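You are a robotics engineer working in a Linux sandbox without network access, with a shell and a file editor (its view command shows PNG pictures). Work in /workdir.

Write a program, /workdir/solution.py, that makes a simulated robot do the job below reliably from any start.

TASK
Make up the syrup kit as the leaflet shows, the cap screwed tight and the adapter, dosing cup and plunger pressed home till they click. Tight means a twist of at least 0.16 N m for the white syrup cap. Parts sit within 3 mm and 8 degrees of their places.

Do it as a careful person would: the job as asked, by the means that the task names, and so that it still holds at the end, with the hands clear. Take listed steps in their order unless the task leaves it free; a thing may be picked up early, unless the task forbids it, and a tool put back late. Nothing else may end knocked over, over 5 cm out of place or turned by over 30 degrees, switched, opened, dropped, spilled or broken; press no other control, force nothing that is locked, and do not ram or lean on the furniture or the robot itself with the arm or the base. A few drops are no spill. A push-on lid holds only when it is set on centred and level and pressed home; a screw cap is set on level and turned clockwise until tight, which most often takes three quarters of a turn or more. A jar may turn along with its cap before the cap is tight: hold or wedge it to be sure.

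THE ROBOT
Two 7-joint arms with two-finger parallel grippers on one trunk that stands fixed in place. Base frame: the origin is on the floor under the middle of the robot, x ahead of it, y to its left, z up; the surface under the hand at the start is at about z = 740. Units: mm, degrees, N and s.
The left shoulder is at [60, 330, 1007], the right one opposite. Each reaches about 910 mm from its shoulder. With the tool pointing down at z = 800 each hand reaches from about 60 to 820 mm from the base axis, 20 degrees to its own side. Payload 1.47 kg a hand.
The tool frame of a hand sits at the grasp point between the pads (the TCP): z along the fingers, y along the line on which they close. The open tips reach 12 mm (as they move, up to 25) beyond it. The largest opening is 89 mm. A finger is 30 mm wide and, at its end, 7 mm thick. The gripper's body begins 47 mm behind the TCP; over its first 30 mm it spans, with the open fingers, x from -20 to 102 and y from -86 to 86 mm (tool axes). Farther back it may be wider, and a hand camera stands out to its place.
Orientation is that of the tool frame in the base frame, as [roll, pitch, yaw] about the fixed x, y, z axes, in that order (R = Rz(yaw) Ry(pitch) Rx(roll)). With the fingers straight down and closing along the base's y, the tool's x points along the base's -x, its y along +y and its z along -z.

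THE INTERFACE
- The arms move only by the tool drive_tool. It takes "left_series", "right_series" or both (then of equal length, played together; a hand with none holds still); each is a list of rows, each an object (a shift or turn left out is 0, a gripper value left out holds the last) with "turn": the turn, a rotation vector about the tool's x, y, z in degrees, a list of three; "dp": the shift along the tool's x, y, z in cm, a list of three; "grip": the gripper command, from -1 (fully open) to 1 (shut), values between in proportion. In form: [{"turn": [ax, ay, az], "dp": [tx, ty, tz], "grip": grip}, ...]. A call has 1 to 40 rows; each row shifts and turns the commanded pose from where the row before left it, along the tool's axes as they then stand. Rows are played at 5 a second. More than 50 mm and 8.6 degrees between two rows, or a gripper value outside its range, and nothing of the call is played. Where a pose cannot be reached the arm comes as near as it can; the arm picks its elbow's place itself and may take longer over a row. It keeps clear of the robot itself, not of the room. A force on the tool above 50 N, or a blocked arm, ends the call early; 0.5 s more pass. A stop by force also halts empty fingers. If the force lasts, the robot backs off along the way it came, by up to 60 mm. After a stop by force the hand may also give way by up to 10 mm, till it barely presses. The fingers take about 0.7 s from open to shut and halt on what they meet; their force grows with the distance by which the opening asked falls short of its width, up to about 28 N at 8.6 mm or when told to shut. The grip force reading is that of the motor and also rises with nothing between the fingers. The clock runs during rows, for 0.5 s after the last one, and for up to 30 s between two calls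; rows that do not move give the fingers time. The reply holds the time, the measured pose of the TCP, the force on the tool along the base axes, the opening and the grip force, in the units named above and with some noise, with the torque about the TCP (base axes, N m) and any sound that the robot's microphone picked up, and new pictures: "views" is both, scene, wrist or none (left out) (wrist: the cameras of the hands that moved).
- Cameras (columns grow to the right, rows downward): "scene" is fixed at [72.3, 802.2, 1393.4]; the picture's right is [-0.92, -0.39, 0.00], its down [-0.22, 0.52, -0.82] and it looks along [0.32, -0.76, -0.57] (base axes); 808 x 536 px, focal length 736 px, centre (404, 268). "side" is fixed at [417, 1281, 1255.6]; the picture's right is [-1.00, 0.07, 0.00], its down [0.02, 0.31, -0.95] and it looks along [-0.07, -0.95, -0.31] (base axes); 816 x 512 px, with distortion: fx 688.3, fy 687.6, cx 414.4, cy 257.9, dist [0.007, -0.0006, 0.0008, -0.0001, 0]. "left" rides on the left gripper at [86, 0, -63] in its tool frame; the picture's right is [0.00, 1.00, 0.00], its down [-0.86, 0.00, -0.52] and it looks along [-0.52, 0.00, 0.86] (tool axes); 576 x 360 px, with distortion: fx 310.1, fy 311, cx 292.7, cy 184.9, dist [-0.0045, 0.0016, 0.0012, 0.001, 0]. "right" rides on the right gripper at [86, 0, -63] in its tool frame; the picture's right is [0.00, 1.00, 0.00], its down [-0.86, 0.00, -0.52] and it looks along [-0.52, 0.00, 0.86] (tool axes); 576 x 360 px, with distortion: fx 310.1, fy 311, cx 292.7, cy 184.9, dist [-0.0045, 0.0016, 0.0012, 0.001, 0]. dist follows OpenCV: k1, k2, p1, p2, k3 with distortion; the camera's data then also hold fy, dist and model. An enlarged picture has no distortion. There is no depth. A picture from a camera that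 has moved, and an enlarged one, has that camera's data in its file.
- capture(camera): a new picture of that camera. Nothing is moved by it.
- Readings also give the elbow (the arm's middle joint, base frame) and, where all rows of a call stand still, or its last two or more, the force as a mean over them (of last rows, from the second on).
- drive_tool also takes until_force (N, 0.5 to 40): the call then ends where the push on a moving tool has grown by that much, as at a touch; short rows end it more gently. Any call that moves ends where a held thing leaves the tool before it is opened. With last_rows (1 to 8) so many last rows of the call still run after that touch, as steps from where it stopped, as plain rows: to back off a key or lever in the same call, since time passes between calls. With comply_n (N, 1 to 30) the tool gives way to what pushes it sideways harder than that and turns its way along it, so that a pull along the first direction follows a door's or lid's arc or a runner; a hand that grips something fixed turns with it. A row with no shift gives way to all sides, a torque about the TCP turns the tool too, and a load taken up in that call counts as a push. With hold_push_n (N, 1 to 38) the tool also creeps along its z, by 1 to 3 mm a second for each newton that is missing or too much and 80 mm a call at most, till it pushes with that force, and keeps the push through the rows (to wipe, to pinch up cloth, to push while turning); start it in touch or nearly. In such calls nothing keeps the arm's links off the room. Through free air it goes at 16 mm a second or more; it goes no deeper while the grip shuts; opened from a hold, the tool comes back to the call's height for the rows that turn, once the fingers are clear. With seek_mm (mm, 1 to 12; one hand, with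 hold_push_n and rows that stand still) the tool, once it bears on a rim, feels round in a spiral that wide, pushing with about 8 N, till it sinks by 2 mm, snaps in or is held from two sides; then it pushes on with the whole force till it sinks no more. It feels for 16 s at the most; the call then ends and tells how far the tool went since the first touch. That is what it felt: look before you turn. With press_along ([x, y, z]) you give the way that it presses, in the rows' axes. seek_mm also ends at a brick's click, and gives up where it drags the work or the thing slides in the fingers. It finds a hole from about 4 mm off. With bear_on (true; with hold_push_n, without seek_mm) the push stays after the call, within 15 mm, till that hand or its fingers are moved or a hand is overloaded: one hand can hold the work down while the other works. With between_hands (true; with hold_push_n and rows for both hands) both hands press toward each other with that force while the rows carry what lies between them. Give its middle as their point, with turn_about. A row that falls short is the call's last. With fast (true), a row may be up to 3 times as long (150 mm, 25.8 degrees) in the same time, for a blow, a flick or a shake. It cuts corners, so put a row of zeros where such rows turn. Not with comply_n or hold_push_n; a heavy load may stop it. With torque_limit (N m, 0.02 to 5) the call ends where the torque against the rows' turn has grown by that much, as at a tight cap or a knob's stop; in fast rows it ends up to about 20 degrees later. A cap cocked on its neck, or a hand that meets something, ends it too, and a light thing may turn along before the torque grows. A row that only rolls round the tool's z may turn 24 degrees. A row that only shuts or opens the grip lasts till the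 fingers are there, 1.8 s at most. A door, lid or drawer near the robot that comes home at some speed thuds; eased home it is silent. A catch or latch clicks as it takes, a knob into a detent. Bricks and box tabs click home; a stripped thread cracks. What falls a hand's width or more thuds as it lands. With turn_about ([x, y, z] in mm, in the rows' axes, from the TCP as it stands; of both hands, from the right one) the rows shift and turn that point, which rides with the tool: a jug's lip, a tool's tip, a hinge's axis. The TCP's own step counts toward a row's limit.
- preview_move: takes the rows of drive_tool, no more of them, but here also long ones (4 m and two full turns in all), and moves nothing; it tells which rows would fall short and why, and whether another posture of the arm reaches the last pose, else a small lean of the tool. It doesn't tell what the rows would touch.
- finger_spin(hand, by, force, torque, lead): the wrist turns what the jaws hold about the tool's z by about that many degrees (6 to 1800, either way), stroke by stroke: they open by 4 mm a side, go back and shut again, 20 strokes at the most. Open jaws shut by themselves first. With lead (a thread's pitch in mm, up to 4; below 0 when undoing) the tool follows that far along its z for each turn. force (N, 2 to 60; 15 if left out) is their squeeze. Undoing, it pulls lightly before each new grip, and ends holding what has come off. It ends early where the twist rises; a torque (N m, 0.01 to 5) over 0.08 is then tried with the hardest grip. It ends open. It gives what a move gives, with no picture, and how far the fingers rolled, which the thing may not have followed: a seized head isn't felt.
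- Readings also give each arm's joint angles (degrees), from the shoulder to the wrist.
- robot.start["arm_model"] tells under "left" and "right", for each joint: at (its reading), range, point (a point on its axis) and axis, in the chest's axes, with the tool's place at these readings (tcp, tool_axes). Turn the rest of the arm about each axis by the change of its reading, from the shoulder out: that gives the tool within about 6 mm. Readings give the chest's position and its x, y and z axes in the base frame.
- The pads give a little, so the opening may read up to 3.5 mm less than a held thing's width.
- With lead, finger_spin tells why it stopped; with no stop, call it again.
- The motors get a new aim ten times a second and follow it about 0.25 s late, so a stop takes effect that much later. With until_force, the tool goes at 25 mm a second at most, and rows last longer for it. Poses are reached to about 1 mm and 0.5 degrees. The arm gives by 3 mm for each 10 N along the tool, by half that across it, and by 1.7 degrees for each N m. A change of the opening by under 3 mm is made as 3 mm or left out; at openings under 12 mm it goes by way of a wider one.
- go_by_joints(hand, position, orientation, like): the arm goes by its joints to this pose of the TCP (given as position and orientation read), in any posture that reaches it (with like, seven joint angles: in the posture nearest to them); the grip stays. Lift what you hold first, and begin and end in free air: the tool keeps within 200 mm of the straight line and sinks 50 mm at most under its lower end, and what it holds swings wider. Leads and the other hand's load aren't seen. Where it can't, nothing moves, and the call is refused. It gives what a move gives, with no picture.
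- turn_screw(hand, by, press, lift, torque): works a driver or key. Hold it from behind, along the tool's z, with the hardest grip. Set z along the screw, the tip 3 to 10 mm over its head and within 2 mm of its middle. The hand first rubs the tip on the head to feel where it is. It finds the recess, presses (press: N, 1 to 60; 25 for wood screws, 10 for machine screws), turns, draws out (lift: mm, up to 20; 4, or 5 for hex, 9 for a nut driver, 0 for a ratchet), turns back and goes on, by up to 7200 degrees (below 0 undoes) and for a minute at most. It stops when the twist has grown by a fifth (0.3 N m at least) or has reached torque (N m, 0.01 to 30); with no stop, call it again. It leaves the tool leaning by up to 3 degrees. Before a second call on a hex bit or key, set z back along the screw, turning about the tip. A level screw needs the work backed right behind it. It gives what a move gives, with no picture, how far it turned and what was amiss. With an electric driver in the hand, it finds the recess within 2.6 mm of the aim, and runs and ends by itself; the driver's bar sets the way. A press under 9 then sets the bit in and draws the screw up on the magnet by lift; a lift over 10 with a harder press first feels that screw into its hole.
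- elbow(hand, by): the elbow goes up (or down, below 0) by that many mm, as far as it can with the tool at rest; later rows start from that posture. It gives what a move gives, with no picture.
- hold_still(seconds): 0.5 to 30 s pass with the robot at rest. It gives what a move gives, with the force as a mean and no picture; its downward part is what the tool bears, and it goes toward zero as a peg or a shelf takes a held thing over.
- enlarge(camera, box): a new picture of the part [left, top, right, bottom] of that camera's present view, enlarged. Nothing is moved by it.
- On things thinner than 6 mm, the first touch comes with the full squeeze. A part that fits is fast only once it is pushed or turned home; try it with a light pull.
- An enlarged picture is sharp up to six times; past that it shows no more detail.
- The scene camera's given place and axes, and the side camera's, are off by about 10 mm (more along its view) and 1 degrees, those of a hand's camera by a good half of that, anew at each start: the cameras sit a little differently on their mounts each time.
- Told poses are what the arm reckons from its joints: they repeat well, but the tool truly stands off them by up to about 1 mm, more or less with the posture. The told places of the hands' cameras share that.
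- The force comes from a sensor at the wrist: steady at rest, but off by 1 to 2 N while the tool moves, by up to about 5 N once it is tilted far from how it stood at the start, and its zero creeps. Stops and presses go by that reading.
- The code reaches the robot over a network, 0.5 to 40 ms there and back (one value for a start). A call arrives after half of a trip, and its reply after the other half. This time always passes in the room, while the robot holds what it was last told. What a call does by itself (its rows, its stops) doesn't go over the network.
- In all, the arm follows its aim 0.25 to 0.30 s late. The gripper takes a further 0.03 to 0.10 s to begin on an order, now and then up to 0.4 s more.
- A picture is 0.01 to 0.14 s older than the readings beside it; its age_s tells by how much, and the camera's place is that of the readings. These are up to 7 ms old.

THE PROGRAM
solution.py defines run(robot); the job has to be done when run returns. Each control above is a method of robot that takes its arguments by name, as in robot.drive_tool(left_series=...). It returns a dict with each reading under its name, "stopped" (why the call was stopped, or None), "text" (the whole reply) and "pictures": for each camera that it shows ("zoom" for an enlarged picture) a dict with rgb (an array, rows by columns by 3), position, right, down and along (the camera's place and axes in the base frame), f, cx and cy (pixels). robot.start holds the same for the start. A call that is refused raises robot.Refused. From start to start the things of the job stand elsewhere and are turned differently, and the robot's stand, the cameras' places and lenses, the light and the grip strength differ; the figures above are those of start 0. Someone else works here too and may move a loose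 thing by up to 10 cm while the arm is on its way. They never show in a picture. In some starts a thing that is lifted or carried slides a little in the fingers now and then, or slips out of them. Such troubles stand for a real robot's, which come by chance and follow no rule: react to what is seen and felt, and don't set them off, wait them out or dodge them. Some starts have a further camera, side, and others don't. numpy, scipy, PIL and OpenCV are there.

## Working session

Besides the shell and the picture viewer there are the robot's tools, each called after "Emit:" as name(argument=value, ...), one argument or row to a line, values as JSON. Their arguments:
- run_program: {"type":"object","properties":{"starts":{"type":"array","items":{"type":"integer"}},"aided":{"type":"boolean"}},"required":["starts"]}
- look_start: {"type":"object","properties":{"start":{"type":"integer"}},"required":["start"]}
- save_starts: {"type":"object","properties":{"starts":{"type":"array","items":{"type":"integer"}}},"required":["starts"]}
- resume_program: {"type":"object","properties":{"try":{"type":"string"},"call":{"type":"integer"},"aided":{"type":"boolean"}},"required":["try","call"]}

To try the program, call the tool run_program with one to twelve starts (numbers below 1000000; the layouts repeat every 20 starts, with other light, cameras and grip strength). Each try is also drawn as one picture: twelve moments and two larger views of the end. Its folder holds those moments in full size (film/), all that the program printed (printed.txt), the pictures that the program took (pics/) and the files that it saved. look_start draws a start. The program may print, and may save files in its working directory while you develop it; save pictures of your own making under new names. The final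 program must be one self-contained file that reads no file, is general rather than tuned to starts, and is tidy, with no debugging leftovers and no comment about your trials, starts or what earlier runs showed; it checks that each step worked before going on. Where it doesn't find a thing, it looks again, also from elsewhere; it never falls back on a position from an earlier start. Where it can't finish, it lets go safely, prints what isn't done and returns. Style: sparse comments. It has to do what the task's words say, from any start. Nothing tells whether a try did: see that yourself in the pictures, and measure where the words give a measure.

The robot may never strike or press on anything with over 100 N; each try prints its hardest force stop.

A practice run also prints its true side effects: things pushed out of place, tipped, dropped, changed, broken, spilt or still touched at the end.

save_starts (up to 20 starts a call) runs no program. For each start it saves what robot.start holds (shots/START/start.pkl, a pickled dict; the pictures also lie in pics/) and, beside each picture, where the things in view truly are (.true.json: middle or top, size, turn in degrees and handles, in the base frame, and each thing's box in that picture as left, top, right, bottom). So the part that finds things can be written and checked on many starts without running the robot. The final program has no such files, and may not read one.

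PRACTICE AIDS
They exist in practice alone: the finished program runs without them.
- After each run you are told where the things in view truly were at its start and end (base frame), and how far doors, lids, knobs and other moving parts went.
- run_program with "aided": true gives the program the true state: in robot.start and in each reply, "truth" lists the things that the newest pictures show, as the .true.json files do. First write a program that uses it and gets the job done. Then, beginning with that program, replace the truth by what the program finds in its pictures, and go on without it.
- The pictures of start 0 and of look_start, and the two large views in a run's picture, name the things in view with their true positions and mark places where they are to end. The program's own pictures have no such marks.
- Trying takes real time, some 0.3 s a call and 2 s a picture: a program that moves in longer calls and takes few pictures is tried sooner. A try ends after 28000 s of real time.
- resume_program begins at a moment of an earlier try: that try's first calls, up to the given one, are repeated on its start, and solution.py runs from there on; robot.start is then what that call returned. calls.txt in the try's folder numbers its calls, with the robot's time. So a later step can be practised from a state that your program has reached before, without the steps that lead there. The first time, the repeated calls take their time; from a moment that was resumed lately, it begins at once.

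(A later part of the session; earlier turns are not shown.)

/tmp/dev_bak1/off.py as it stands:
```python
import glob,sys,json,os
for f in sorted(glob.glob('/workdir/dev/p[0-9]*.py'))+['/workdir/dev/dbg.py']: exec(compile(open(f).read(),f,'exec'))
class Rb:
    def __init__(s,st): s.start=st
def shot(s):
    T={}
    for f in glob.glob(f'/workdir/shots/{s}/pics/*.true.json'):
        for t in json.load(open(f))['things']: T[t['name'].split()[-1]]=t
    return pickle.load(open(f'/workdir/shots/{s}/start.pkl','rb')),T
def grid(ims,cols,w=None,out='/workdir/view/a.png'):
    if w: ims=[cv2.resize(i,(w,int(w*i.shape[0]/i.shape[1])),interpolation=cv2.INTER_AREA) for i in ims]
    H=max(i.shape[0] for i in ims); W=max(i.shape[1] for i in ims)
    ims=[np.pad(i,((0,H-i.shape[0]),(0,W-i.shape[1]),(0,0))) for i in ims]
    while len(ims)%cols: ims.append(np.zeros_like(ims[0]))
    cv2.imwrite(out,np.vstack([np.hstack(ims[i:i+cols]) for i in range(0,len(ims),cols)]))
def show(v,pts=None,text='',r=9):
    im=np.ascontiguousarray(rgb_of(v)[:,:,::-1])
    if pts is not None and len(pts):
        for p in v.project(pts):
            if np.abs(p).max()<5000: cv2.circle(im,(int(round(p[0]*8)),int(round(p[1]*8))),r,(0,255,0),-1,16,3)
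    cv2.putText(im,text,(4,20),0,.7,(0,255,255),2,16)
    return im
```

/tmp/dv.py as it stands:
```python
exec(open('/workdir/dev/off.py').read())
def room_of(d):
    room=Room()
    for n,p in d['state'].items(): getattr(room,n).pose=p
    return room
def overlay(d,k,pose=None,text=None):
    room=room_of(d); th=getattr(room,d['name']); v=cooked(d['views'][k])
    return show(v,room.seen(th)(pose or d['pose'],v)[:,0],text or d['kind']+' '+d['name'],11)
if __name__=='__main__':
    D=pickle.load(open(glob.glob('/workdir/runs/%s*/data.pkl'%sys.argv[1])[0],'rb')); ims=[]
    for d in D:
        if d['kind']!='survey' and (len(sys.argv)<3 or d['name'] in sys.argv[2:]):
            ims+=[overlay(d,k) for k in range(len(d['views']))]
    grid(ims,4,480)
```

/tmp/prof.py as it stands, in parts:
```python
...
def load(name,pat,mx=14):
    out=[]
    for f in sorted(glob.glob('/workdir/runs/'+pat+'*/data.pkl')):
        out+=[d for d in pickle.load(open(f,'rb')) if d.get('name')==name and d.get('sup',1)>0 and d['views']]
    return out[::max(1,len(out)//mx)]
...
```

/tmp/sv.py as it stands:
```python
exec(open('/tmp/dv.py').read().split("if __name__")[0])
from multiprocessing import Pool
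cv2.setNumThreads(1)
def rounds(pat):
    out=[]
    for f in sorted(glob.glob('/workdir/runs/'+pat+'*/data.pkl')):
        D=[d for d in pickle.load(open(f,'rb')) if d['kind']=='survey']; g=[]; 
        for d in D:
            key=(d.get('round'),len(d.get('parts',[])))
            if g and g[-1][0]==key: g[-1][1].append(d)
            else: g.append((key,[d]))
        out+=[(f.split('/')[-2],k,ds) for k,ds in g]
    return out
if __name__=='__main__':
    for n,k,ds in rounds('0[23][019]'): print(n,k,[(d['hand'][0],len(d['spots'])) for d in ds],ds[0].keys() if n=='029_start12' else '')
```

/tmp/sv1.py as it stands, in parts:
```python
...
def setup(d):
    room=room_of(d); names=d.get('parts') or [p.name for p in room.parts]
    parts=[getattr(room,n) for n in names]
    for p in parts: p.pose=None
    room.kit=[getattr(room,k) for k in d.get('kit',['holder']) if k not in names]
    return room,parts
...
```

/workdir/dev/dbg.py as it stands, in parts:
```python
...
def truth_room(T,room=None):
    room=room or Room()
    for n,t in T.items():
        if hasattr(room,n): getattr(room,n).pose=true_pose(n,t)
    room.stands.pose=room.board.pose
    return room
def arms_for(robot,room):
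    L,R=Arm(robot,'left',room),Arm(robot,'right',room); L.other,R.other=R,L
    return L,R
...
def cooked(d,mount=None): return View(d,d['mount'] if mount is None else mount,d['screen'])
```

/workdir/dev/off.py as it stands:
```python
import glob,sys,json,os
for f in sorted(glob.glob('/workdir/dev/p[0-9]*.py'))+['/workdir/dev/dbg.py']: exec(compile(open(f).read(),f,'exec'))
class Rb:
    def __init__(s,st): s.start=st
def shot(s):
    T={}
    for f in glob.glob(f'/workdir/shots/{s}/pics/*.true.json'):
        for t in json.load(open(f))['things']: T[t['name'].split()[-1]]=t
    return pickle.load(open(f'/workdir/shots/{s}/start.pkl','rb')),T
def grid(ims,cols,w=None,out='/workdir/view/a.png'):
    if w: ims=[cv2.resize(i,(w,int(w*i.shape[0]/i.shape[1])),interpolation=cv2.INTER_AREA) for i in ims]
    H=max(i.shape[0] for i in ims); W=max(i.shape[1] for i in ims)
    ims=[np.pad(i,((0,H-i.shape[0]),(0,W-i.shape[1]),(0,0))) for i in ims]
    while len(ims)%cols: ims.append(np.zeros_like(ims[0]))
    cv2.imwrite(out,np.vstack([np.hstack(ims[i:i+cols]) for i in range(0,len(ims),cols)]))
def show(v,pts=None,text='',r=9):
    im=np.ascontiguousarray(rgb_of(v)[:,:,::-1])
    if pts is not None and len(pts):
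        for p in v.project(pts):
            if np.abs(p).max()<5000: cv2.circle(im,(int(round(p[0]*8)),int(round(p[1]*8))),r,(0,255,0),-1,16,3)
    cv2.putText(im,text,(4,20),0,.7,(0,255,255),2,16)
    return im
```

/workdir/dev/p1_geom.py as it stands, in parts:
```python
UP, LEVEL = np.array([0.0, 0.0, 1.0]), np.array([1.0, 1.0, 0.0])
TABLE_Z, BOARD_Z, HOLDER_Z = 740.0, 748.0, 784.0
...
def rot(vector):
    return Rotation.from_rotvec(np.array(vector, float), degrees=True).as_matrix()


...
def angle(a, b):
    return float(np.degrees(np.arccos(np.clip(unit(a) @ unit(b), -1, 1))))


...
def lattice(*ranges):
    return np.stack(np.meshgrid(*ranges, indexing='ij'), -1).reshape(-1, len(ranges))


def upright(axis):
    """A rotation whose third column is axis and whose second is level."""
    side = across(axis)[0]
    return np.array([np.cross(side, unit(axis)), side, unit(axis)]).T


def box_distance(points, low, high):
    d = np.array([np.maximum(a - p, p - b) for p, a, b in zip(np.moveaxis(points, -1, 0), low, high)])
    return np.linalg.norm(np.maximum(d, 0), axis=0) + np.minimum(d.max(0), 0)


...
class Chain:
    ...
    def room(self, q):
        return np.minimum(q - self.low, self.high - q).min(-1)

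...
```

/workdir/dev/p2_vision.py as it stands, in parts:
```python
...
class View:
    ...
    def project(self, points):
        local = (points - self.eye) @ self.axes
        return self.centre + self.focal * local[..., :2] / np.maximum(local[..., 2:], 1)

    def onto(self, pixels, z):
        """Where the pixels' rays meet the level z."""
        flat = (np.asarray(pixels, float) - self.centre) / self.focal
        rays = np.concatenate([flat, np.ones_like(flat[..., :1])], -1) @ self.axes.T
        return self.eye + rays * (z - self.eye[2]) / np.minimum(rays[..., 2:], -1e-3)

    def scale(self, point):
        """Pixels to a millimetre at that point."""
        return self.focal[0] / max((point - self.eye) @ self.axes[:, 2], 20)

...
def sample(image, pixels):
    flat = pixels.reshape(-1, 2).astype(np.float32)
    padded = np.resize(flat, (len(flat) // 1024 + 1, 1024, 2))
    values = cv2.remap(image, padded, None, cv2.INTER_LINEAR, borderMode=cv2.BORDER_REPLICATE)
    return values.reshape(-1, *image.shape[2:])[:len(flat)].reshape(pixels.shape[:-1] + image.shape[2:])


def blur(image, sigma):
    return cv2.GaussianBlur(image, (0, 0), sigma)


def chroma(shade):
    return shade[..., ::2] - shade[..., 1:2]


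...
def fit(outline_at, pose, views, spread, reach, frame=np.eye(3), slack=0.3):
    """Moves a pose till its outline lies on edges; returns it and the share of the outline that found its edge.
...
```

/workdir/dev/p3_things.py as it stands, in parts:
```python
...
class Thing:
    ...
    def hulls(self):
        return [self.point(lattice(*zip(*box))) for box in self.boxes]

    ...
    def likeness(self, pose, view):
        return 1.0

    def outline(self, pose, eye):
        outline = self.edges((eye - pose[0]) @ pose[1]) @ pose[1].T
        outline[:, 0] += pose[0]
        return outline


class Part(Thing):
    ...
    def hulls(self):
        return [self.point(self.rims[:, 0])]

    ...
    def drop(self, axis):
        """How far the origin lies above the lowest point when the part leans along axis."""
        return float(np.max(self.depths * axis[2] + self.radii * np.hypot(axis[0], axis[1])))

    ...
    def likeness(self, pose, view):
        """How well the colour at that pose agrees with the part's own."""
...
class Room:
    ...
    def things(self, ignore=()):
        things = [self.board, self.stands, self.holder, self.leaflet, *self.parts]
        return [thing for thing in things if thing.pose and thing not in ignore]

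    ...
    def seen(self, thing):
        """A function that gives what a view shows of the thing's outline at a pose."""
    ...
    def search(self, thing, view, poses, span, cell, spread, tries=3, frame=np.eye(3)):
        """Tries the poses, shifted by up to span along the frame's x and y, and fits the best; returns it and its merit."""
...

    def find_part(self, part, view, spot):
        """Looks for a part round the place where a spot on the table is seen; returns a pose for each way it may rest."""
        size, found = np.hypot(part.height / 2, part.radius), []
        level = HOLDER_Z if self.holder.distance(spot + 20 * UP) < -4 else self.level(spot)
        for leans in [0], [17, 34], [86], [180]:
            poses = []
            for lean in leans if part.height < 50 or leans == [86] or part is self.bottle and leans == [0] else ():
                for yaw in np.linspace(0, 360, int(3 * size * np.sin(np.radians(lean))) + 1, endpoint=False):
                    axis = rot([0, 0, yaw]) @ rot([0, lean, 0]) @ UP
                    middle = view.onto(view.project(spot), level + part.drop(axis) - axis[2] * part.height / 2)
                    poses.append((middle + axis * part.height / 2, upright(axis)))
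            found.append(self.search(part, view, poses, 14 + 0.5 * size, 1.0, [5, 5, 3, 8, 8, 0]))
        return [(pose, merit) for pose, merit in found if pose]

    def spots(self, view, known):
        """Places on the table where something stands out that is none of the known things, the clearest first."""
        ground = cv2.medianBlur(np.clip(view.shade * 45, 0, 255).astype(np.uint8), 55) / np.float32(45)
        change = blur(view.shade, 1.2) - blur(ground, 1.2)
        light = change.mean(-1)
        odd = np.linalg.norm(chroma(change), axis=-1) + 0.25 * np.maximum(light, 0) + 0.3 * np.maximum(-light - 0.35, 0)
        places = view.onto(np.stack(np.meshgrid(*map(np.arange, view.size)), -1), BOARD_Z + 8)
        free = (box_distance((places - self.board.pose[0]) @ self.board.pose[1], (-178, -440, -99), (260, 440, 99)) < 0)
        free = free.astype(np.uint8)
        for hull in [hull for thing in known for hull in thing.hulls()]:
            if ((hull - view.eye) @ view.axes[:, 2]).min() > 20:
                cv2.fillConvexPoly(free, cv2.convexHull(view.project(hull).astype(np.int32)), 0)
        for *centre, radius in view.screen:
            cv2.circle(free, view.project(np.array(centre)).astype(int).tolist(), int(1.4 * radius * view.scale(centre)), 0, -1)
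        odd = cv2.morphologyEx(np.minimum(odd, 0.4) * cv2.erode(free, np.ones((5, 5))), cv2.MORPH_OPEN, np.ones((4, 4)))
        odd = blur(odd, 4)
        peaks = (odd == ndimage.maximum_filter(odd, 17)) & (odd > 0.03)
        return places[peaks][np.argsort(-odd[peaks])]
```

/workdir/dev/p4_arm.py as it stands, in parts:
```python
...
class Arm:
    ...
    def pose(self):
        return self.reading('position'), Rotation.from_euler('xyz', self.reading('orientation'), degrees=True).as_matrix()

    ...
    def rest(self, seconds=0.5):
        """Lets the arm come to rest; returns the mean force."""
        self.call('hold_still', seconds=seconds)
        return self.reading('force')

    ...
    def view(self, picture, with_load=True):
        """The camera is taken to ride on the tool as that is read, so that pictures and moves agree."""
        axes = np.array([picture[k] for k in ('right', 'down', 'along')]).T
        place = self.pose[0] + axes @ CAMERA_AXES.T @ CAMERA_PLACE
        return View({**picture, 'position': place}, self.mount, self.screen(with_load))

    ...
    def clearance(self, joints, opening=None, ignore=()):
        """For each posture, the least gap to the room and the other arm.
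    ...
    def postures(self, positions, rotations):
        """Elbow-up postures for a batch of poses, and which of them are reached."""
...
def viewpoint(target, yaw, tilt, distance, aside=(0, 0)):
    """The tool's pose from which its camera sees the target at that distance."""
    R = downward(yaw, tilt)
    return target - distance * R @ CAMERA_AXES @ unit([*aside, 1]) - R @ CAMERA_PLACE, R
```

```bash
cd /workdir; cat > /tmp/a.py <<'E'
import pickle,numpy as np
G=pickle.load(open('/tmp/guesses.pkl','rb'))
for name in 'bottle adapter cap cup barrel plunger'.split():
    print(name)
    for (n,k),g in G:
        g=[x for x in g if x[2]==name]
        if not g: continue
        L=sorted({x[0] for x in g})
        tr=[max([(round(x[4],2),x[1]) for x in g if x[0]==i and x[5]<6],default=None) for i in L]
        fa=sorted([(round(x[4],2),int(x[5]),int(np.degrees(np.arccos(x[3][1][2,2])))) for x in g if x[5]>=6],reverse=True)[:3]
        print('  ',n[:3]+n[9:],k[0],'true',' '.join('%.2f@%d'%t if t else '-' for t in tr).ljust(34),'false',' '.join('%.2f(%d,%d)'%f for f in fa))
E
python3 /tmp/a.py
```

```text
bottle
   02912 None true 0.70@0 - - -                       false 0.40(252,83) 0.32(253,86) 0.32(247,87)
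   02942 None true - - - 0.56@0                       false 0.53(6,1) 0.38(118,83) 0.37(309,86)
   03043 3 true 0.64@3 0.64@0 0.62@1               false 0.34(464,86) 0.28(169,83) 0.27(202,85)
   03045 3 true 0.59@0 0.62@0 0.58@0               false 0.33(226,84) 0.32(227,84) 0.30(142,89)
   03047 3 true 0.54@0 0.51@2 0.56@1               false 0.46(105,80) 0.30(358,81) 0.26(462,86)
   03052 3 true 0.57@0 0.74@0                      false 0.32(420,85) 0.29(427,84) 0.21(263,90)
   03143 1 true 0.69@0 0.68@0 0.69@0               false 0.36(233,95) 0.26(216,82) 0.24(200,84)
   03145 1 true 0.60@1 - 0.69@0 -                  false 0.51(6,1) 0.42(6,0) 0.31(7,1)
   03145 2 true - - 0.66@1 -                       false 0.68(6,1) 0.56(9,1) 0.43(6,0)
   03147 1 true - - -                              false 0.51(279,84) 0.24(519,86) 0.21(613,78)
   03150 1 true 0.76@1 - -                         false 0.37(280,87) 0.32(301,84) 0.29(174,84)
   03152 1 true 0.67@0 0.62@1 0.75@0 -             false 0.31(152,84) 0.31(134,86) 0.28(279,86)
   03155 1 true - - - -                            false 0.57(7,1) 0.51(6,0) 0.47(6,0)
adapter
   02912 None true 0.79@3 1.00@1 - -                  false 0.26(319,85) 0.22(502,82) 0.19(181,79)
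   02942 None true 0.76@0 1.00@0 - -                  false 0.29(83,82) 0.26(7,80) 0.25(190,86)
   03043 3 true 0.75@2 - 0.73@3                    false 0.45(11,82) 0.19(208,45) 0.18(453,86)
   03045 3 true 0.67@2 0.74@3 0.83@2               false 0.52(7,78) 0.28(322,75) 0.20(326,87)
   03047 3 true 0.94@1 - -                         false 0.78(6,1) 0.60(8,3) 0.53(12,84)
   03052 3 true 0.83@1 0.76@2                      false 0.51(6,77) 0.31(11,83) 0.22(297,86)
   03143 1 true 0.71@2 0.94@3 0.84@2               false 0.81(10,83) 0.28(6,84) 0.19(457,87)
   03143 2 true 0.90@1 0.89@1 - -                  false 0.26(91,25) 0.20(323,81) 0.18(38,75)
   03145 1 true - 0.74@3 0.33@6 0.72@1             false 0.39(6,36) 0.28(294,88) 0.27(8,77)
   03145 2 true 0.70@2 0.68@2 0.77@2 0.77@1        false 0.47(7,85) 0.43(8,81) 0.40(6,31)
   03147 1 true 0.76@0 0.61@2 0.43@0               false 0.65(8,1) 0.34(7,12) 0.28(270,81)
   03150 1 true 0.66@3 0.82@0 1.00@0               false 0.50(9,84) 0.50(8,78) 0.48(6,176)
   03152 1 true 0.81@3 0.94@3 0.84@2 0.86@0        false 0.63(8,88) 0.41(6,84) 0.26(10,83)
   03155 1 true 0.83@3 1.00@1 0.72@1 0.73@1        false 0.64(6,1) 0.49(10,77) 0.34(11,72)
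cap
   02912 None true 0.81@2 0.87@0 - -                  false 0.51(173,87) 0.49(293,17) 0.48(277,84)
   02942 None true 0.88@1 - - -                       false 0.59(323,87) 0.49(250,87) 0.48(154,87)
   03043 3 true 0.64@1 - 0.31@2                    false 0.57(88,176) 0.52(88,176) 0.51(88,15)
   03045 3 true 0.85@1 0.75@1 0.60@1               false 0.55(222,3) 0.48(174,26) 0.44(177,29)
   03047 3 true 0.87@3 - 0.64@3                    false 0.57(6,1) 0.47(253,87) 0.38(376,170)
   03052 3 true 0.61@3 0.73@3                      false 0.68(126,172) 0.62(297,177) 0.59(124,19)
   03143 1 true 0.90@1 0.61@2 -                    false 0.72(99,175) 0.56(9,1) 0.55(25,175)
   03143 2 true 0.80@0 0.85@0 0.41@9 -             false 0.64(420,174) 0.49(420,4) 0.43(418,19)
   03145 1 true 0.84@3 0.80@2 0.58@1 0.57@2        false 0.64(220,176) 0.61(210,176) 0.53(209,12)
   03145 2 true 0.88@1 0.81@1 0.58@3 -             false 0.61(215,171) 0.59(199,178) 0.56(215,176)
   03147 1 true - 0.69@0 -                         false 0.62(7,1) 0.47(375,24) 0.45(364,8)
   03150 1 true 0.90@2 0.84@1 0.79@1               false 0.62(466,175) 0.49(284,174) 0.47(284,174)
   03152 1 true 0.82@2 0.63@4 0.72@3 0.77@1        false 0.59(135,172) 0.57(6,12) 0.49(132,21)
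   03155 1 true 0.81@1 0.82@0 0.78@2 0.77@0        false 0.51(124,27) 0.49(9,98) 0.47(129,81)
cup
   02912 None true 0.43@5 - - 0.24@3                  false 0.78(10,178) 0.72(10,2) 0.67(9,16)
   02942 None true - - 0.67@2 0.71@3                  false 0.47(412,23) 0.39(256,36) 0.36(231,19)
   03043 3 true - - 0.75@4                         false 0.63(11,176) 0.61(420,19) 0.61(11,1)
   03045 3 true 0.72@4 0.57@7 -                    false 0.58(9,177) 0.57(9,2) 0.55(166,30)/tmp/a.py:10: RuntimeWarning: invalid value encountered in arccos
  fa=sorted([(round(x[4],2),int(x[5]),int(np.degrees(np.arccos(x[3][1][2,2])))) for x in g if x[5]>=6],reverse=True)[:3]
Traceback (most recent call last):
  File "/tmp/a.py", line 10, in <module>
    fa=sorted([(round(x[4],2),int(x[5]),int(np.degrees(np.arccos(x[3][1][2,2])))) for x in g if x[5]>=6],reverse=True)[:3]
                                        ~~~^^^^^^^^^^^^^^^^^^^^^^^^^^^^^^^^^^^^^
ValueError: cannot convert float NaN to integer
```

```bash
cd /workdir; export OMP_NUM_THREADS=1; cat > /tmp/wd.py <<'E'
exec(open('/tmp/sv.py').read().split("if __name__=='__main__':\n    for n,k")[0])
ims=[]
for a in sys.argv[1:]:
    pat,k=a.split(':'); n,key,ds=rounds(pat)[int(k)]
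    for d in ds:
        v=cooked(d['wide']); im=show(v,None,n[:3]+n[9:]+d['hand'][0])
        for j,q in enumerate(v.project(d['spots'])): cv2.circle(im,q.astype(int).tolist(),2,(0,0,255),-1); cv2.putText(im,str(j),(q+4).astype(int).tolist(),0,.45,(0,255,0),1)
        ims.append(im)
grid(ims,3)
E
python3 /tmp/wd.py 031_start47:0 031_start50:0 031_start43:0
```

```text
(no output)
```

View /workdir/view/a.png

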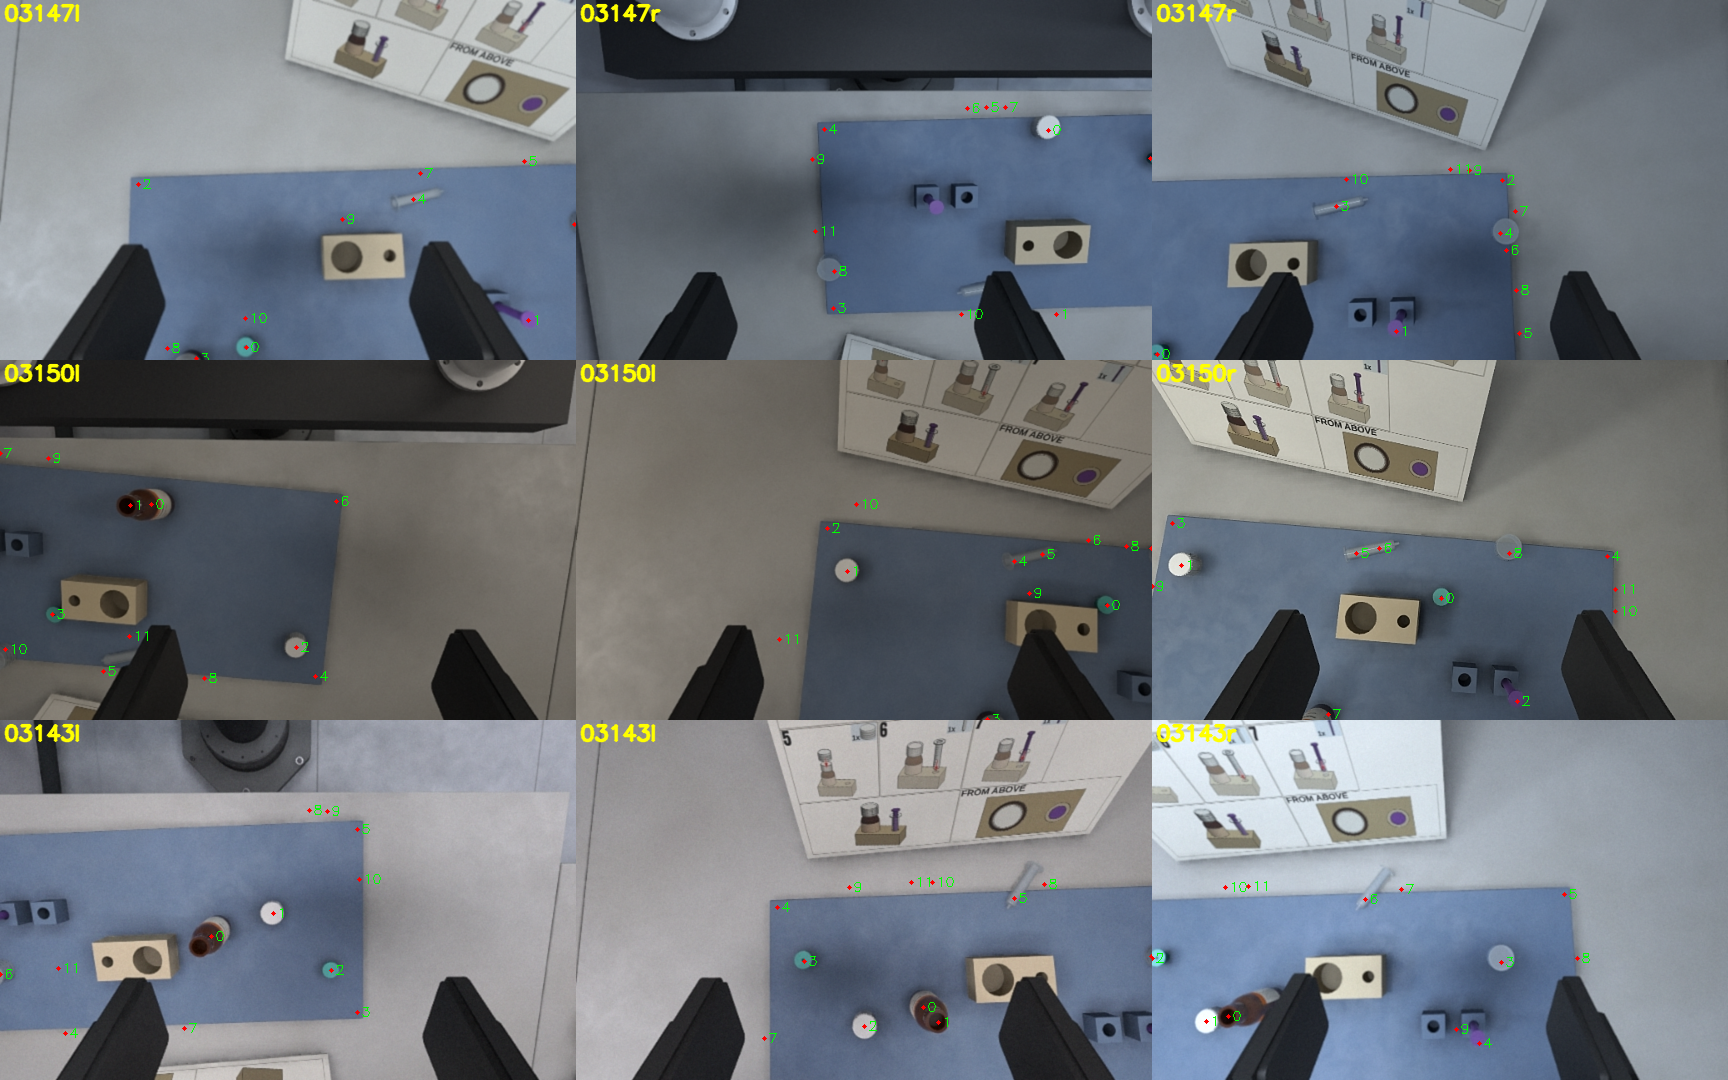

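```bash
cd /workdir; export OMP_NUM_THREADS=1; cat /tmp/park.py; cat > /tmp/a.py <<'E'
exec(open('/workdir/dev/off.py').read())
for s in range(20):
    st,T=shot(s); room=truth_room(T); L,R=arms_for(Rb(st),room)
    out=[]
    for arm in L,R:
        for yaw in 180,0:
            o=''
            for dist in 440,390:
                for tilt in 10,20,30,40,50:
                    p=viewpoint(room.board.pose[0]*[1,.7,1]+[0,140*arm.chain.side,0],yaw,tilt,dist,(0,-.15))
                    j,ok=arm.postures(*p); c=arm.clearance(j,88)[0]
                    o+='#' if ok[0] and c>30 else '+' if ok[0] else '.'
                o+=' '
            out.append(o)
    print('%2d'%s,room.board.pose[0][:2],*out,sep=' | ')
E
python3 /tmp/a.py
```

```text
exec(open('/workdir/dev/off.py').read())
for s in range(20):
    st,T=shot(s); job=Job(Rb(st)); o=[]
    for a in sorted(job.arms,key=lambda a:-abs(a.pose[0][1])):
        g=PARKED
        try:
            w=a.route(g); path=np.vstack([np.linspace(p,q,20) for p,q in zip([a.joints]+w,w)])
            tr=truth_room(T); r0=a.room; tr.wall=r0.wall; a.room=tr; c=a.clearance(path); a.room=r0
            o.append('%s ok%d %.0f/%.0f z%.0f'%(a.hand[0],len(w),c.min(),c[0],a.pose[0][2]))
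        except Trouble: o.append(a.hand[0]+' NONE')
        st=dict(a.reply); st[a.hand+'_joint angles']=g; a.reply=a.other.reply=st
    print(s,*o,end=' | ')
 0 | [391.  50.] | ###.. ####.  | ##### #####  | ###.. ###..  | #++++ #++++ 
 1 | [381. -93.] | ###.. ###..  | ##### #####  | ###.. ####.  | ##+++ ##+++ 
 2 | [ 554. -127.] | #.... #....  | ##### #####  | #.... .....  | ####+ ####. 
 3 | [541. -67.] | #.... #....  | ##### #####  | #.... ##...  | ####+ ####+ 
 4 | [489. -73.] | ##... ##...  | ##### #####  | ##... ##...  | ###++ ###+. 
 5 | [482.  21.] | ##... ##...  | ##### #####  | ##... ##...  | ##+++ ##+++ 
 6 | [ 440. -108.] | ##... ###..  | ##### #####  | ###.. ###..  | ###++ ###+. 
 7 | [378. 170.] | #.... #....  | ####. ####.  | ###.. ###..  | ##+++ ##+++ 
 8 | [435. 127.] | ###.. ##...  | ##### ####.  | ##... ###..  | ##+++ ##+++ 
 9 | [481. -20.] | ##... ##...  | ##### #####  | ##... ##...  | ###++ ###++ 
10 | [ 389. -189.] | ##... ###..  | ##### #####  | ..... .....  | ##++. ##++. 
11 | [ 504. -118.] | #.... ##...  | ##### #####  | ##... #....  | ####+ ####. 
12 | [421.  45.] | ###.. ###..  | ##### #####  | ##... ###..  | ##+++ ##+++ 
13 | [455.  -6.] | ##... ###..  | ##### #####  | ##... ###..  | ##+++ ##+++ 
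14 | [491. 114.] | ##... ##...  | ##### ####.  | ##... ##...  | ###++ ###++ 
15 | [540.   7.] | #.... ##...  | ##### #####  | #.... ##...  | ###++ ###++ 
16 | [392.  34.] | ###.. ###..  | ##### #####  | ###.. ###..  | ##+++ ##+++ 
17 | [443. -92.] | ##... ###..  | ##### #####  | ##... ###..  | ###++ ###+. 
18 | [436. 174.] | ..... .....  | ####. ###..  | ##... ##...  | ###++ ###++ 
19 | [376.  22.] | ###.. ####.  | ##### #####  | ###.. ####.  | #++++ #++++ 
```

```bash
cd /workdir; export OMP_NUM_THREADS=1; python3 - <<'E'
def sub(f,old,new):
    s=open(f).read(); assert s.count(old)==1,(f,old,s.count(old)); open(f,'w').write(s.replace(old,new))
def between(f,a,b,new):
    s=open(f).read(); i=s.index(a); j=s.index(b,i) if b else len(s); open(f,'w').write(s[:i]+new+s[j:])
f='/workdir/dev/p3_things.py'
between(f,"    def find_part(self",None,'''    def find_part(self, part, view, spot):
        """Looks for a part round the place where a spot on the table is seen; returns a pose for each way it may rest."""
        size, found = np.hypot(part.height / 2, part.radius), []
        near = view.project(spot + lattice(np.arange(-14, 15, 2), np.arange(-14, 15, 2), [0]))
        if np.percentile(np.linalg.norm(chroma(sample(view.shade, near)) - part.tint, axis=-1), 8) > 0.3:
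            return []
        level = HOLDER_Z if spot[2] > HOLDER_Z else self.level(spot)
        for leans in ([0], [17, 34], [86], [180]) if part.height < 50 else ([0], [86]) if part is self.bottle else ([86],):
            poses = []
            for lean in leans:
                for yaw in np.linspace(0, 360, int(3 * size * np.sin(np.radians(lean))) + 1, endpoint=False):
                    axis = rot([0, 0, yaw]) @ rot([0, lean, 0]) @ UP
                    middle = view.onto(view.project(spot), level + part.drop(axis) - axis[2] * part.height / 2)
                    poses.append((middle + axis * part.height / 2, upright(axis)))
            found.append(self.search(part, view, poses, 14 + 0.5 * size, 1.0, [5, 5, 1.5, 8, 8, 0]))
        return found

    def verify(self, part, pose, views):
        """Fits a guessed pose to the views that show it, one from each place; returns it, its merit and their number."""
        outline_at = self.seen(part)
        shown = [(len(outline_at(pose, view)) / len(part.outline(pose, view.eye)), view) for view in views]
        least = max(0.1, 0.6 * max(share for share, _ in shown))
        views = list({tuple(view.eye.round(-1)): view for share, view in sorted(shown, key=lambda pair: pair[0])
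                      if share > least}.values())
        if not views:
            return pose, 0.0, 0
        fits = [fit(outline_at, pose, views, [5, 5, 4, 8, 8, 2], reach, slack=1.0) for reach in (6, 2.5)]
        pose, support = max(fits, key=lambda result: result[1])
        usual = angle(pose[1][:, 2], UP) < 45 or part is self.barrel
        return pose, support * np.mean([part.likeness(pose, view) for view in views]) * (1 if usual else 0.85), len(views)

    def spots(self, view):
        """Places on the table where something stands out that is none of the known things, the clearest first."""
        grid = np.stack(np.meshgrid(*map(np.arange, view.size)), -1)
        local = (view.onto(grid, BOARD_Z) - self.board.pose[0]) @ self.board.pose[1]
        off_board = box_distance(local, (-150, -330, -999), (150, 330, 999))
        odd = np.full(off_board.shape, 0.4, np.float32)
        for outside in off_board, -off_board:
            nearest = ndimage.distance_transform_edt(outside > -7, return_distances=False, return_indices=True)
            ground = cv2.medianBlur(np.clip(view.shade[tuple(nearest)] * 45, 0, 255).astype(np.uint8), 55) / np.float32(45)
            change = blur(view.shade - ground, 1.2)
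            light = change.mean(-1)
            contrast = np.linalg.norm(chroma(change), axis=-1) + 0.25 * np.maximum(light, 0) + 0.3 * np.maximum(-light - 0.35, 0)
            odd = np.where(outside < 3, np.minimum(odd, contrast), odd)
        free = (box_distance(local, (-178, -440, -99), (260, 440, 99)) < 0).astype(np.uint8)
        for hull in [hull for thing in self.things([self.board]) for hull in thing.hulls()]:
            if ((hull - view.eye) @ view.axes[:, 2]).min() > 20:
                cv2.fillConvexPoly(free, cv2.convexHull(view.project(hull).astype(np.int32)), 0)
        for *centre, radius in view.screen:
            cv2.circle(free, view.project(np.array(centre)).astype(int).tolist(), int(1.4 * radius * view.scale(centre)), 0, -1)
        odd = blur(cv2.morphologyEx(odd * cv2.erode(free, np.ones((5, 5))), cv2.MORPH_OPEN, np.ones((4, 4))), 4)
        peaks = (odd == ndimage.maximum_filter(odd, 17)) & (odd > 0.03)
        return view.onto(grid[peaks][np.argsort(-odd[peaks])], BOARD_Z + 8)

''')
E
cat > /tmp/wd2.py <<'E'
exec(open('/tmp/sv1.py').read().split("if __name__=='__main__':\n    R=")[0])
ims=[]
for a in sys.argv[1:]:
    pat,k=a.split(':'); n,key,ds=rounds(pat)[int(k)]
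    for d in ds:
        room,parts=setup(d); v=cooked(d['wide']); im=show(v,None,n[:3]+n[9:]+d['hand'][0])
        for j,q in enumerate(v.project(room.spots(v))): cv2.circle(im,q.astype(int).tolist(),2,(0,0,255),-1); cv2.putText(im,str(j),(q+4).astype(int).tolist(),0,.45,(0,255,0),1)
        ims.append(im)
grid(ims,3)
E
python3 /tmp/wd2.py 031_start47:0 031_start50:0 031_start43:0
```

```text
(no output)
```

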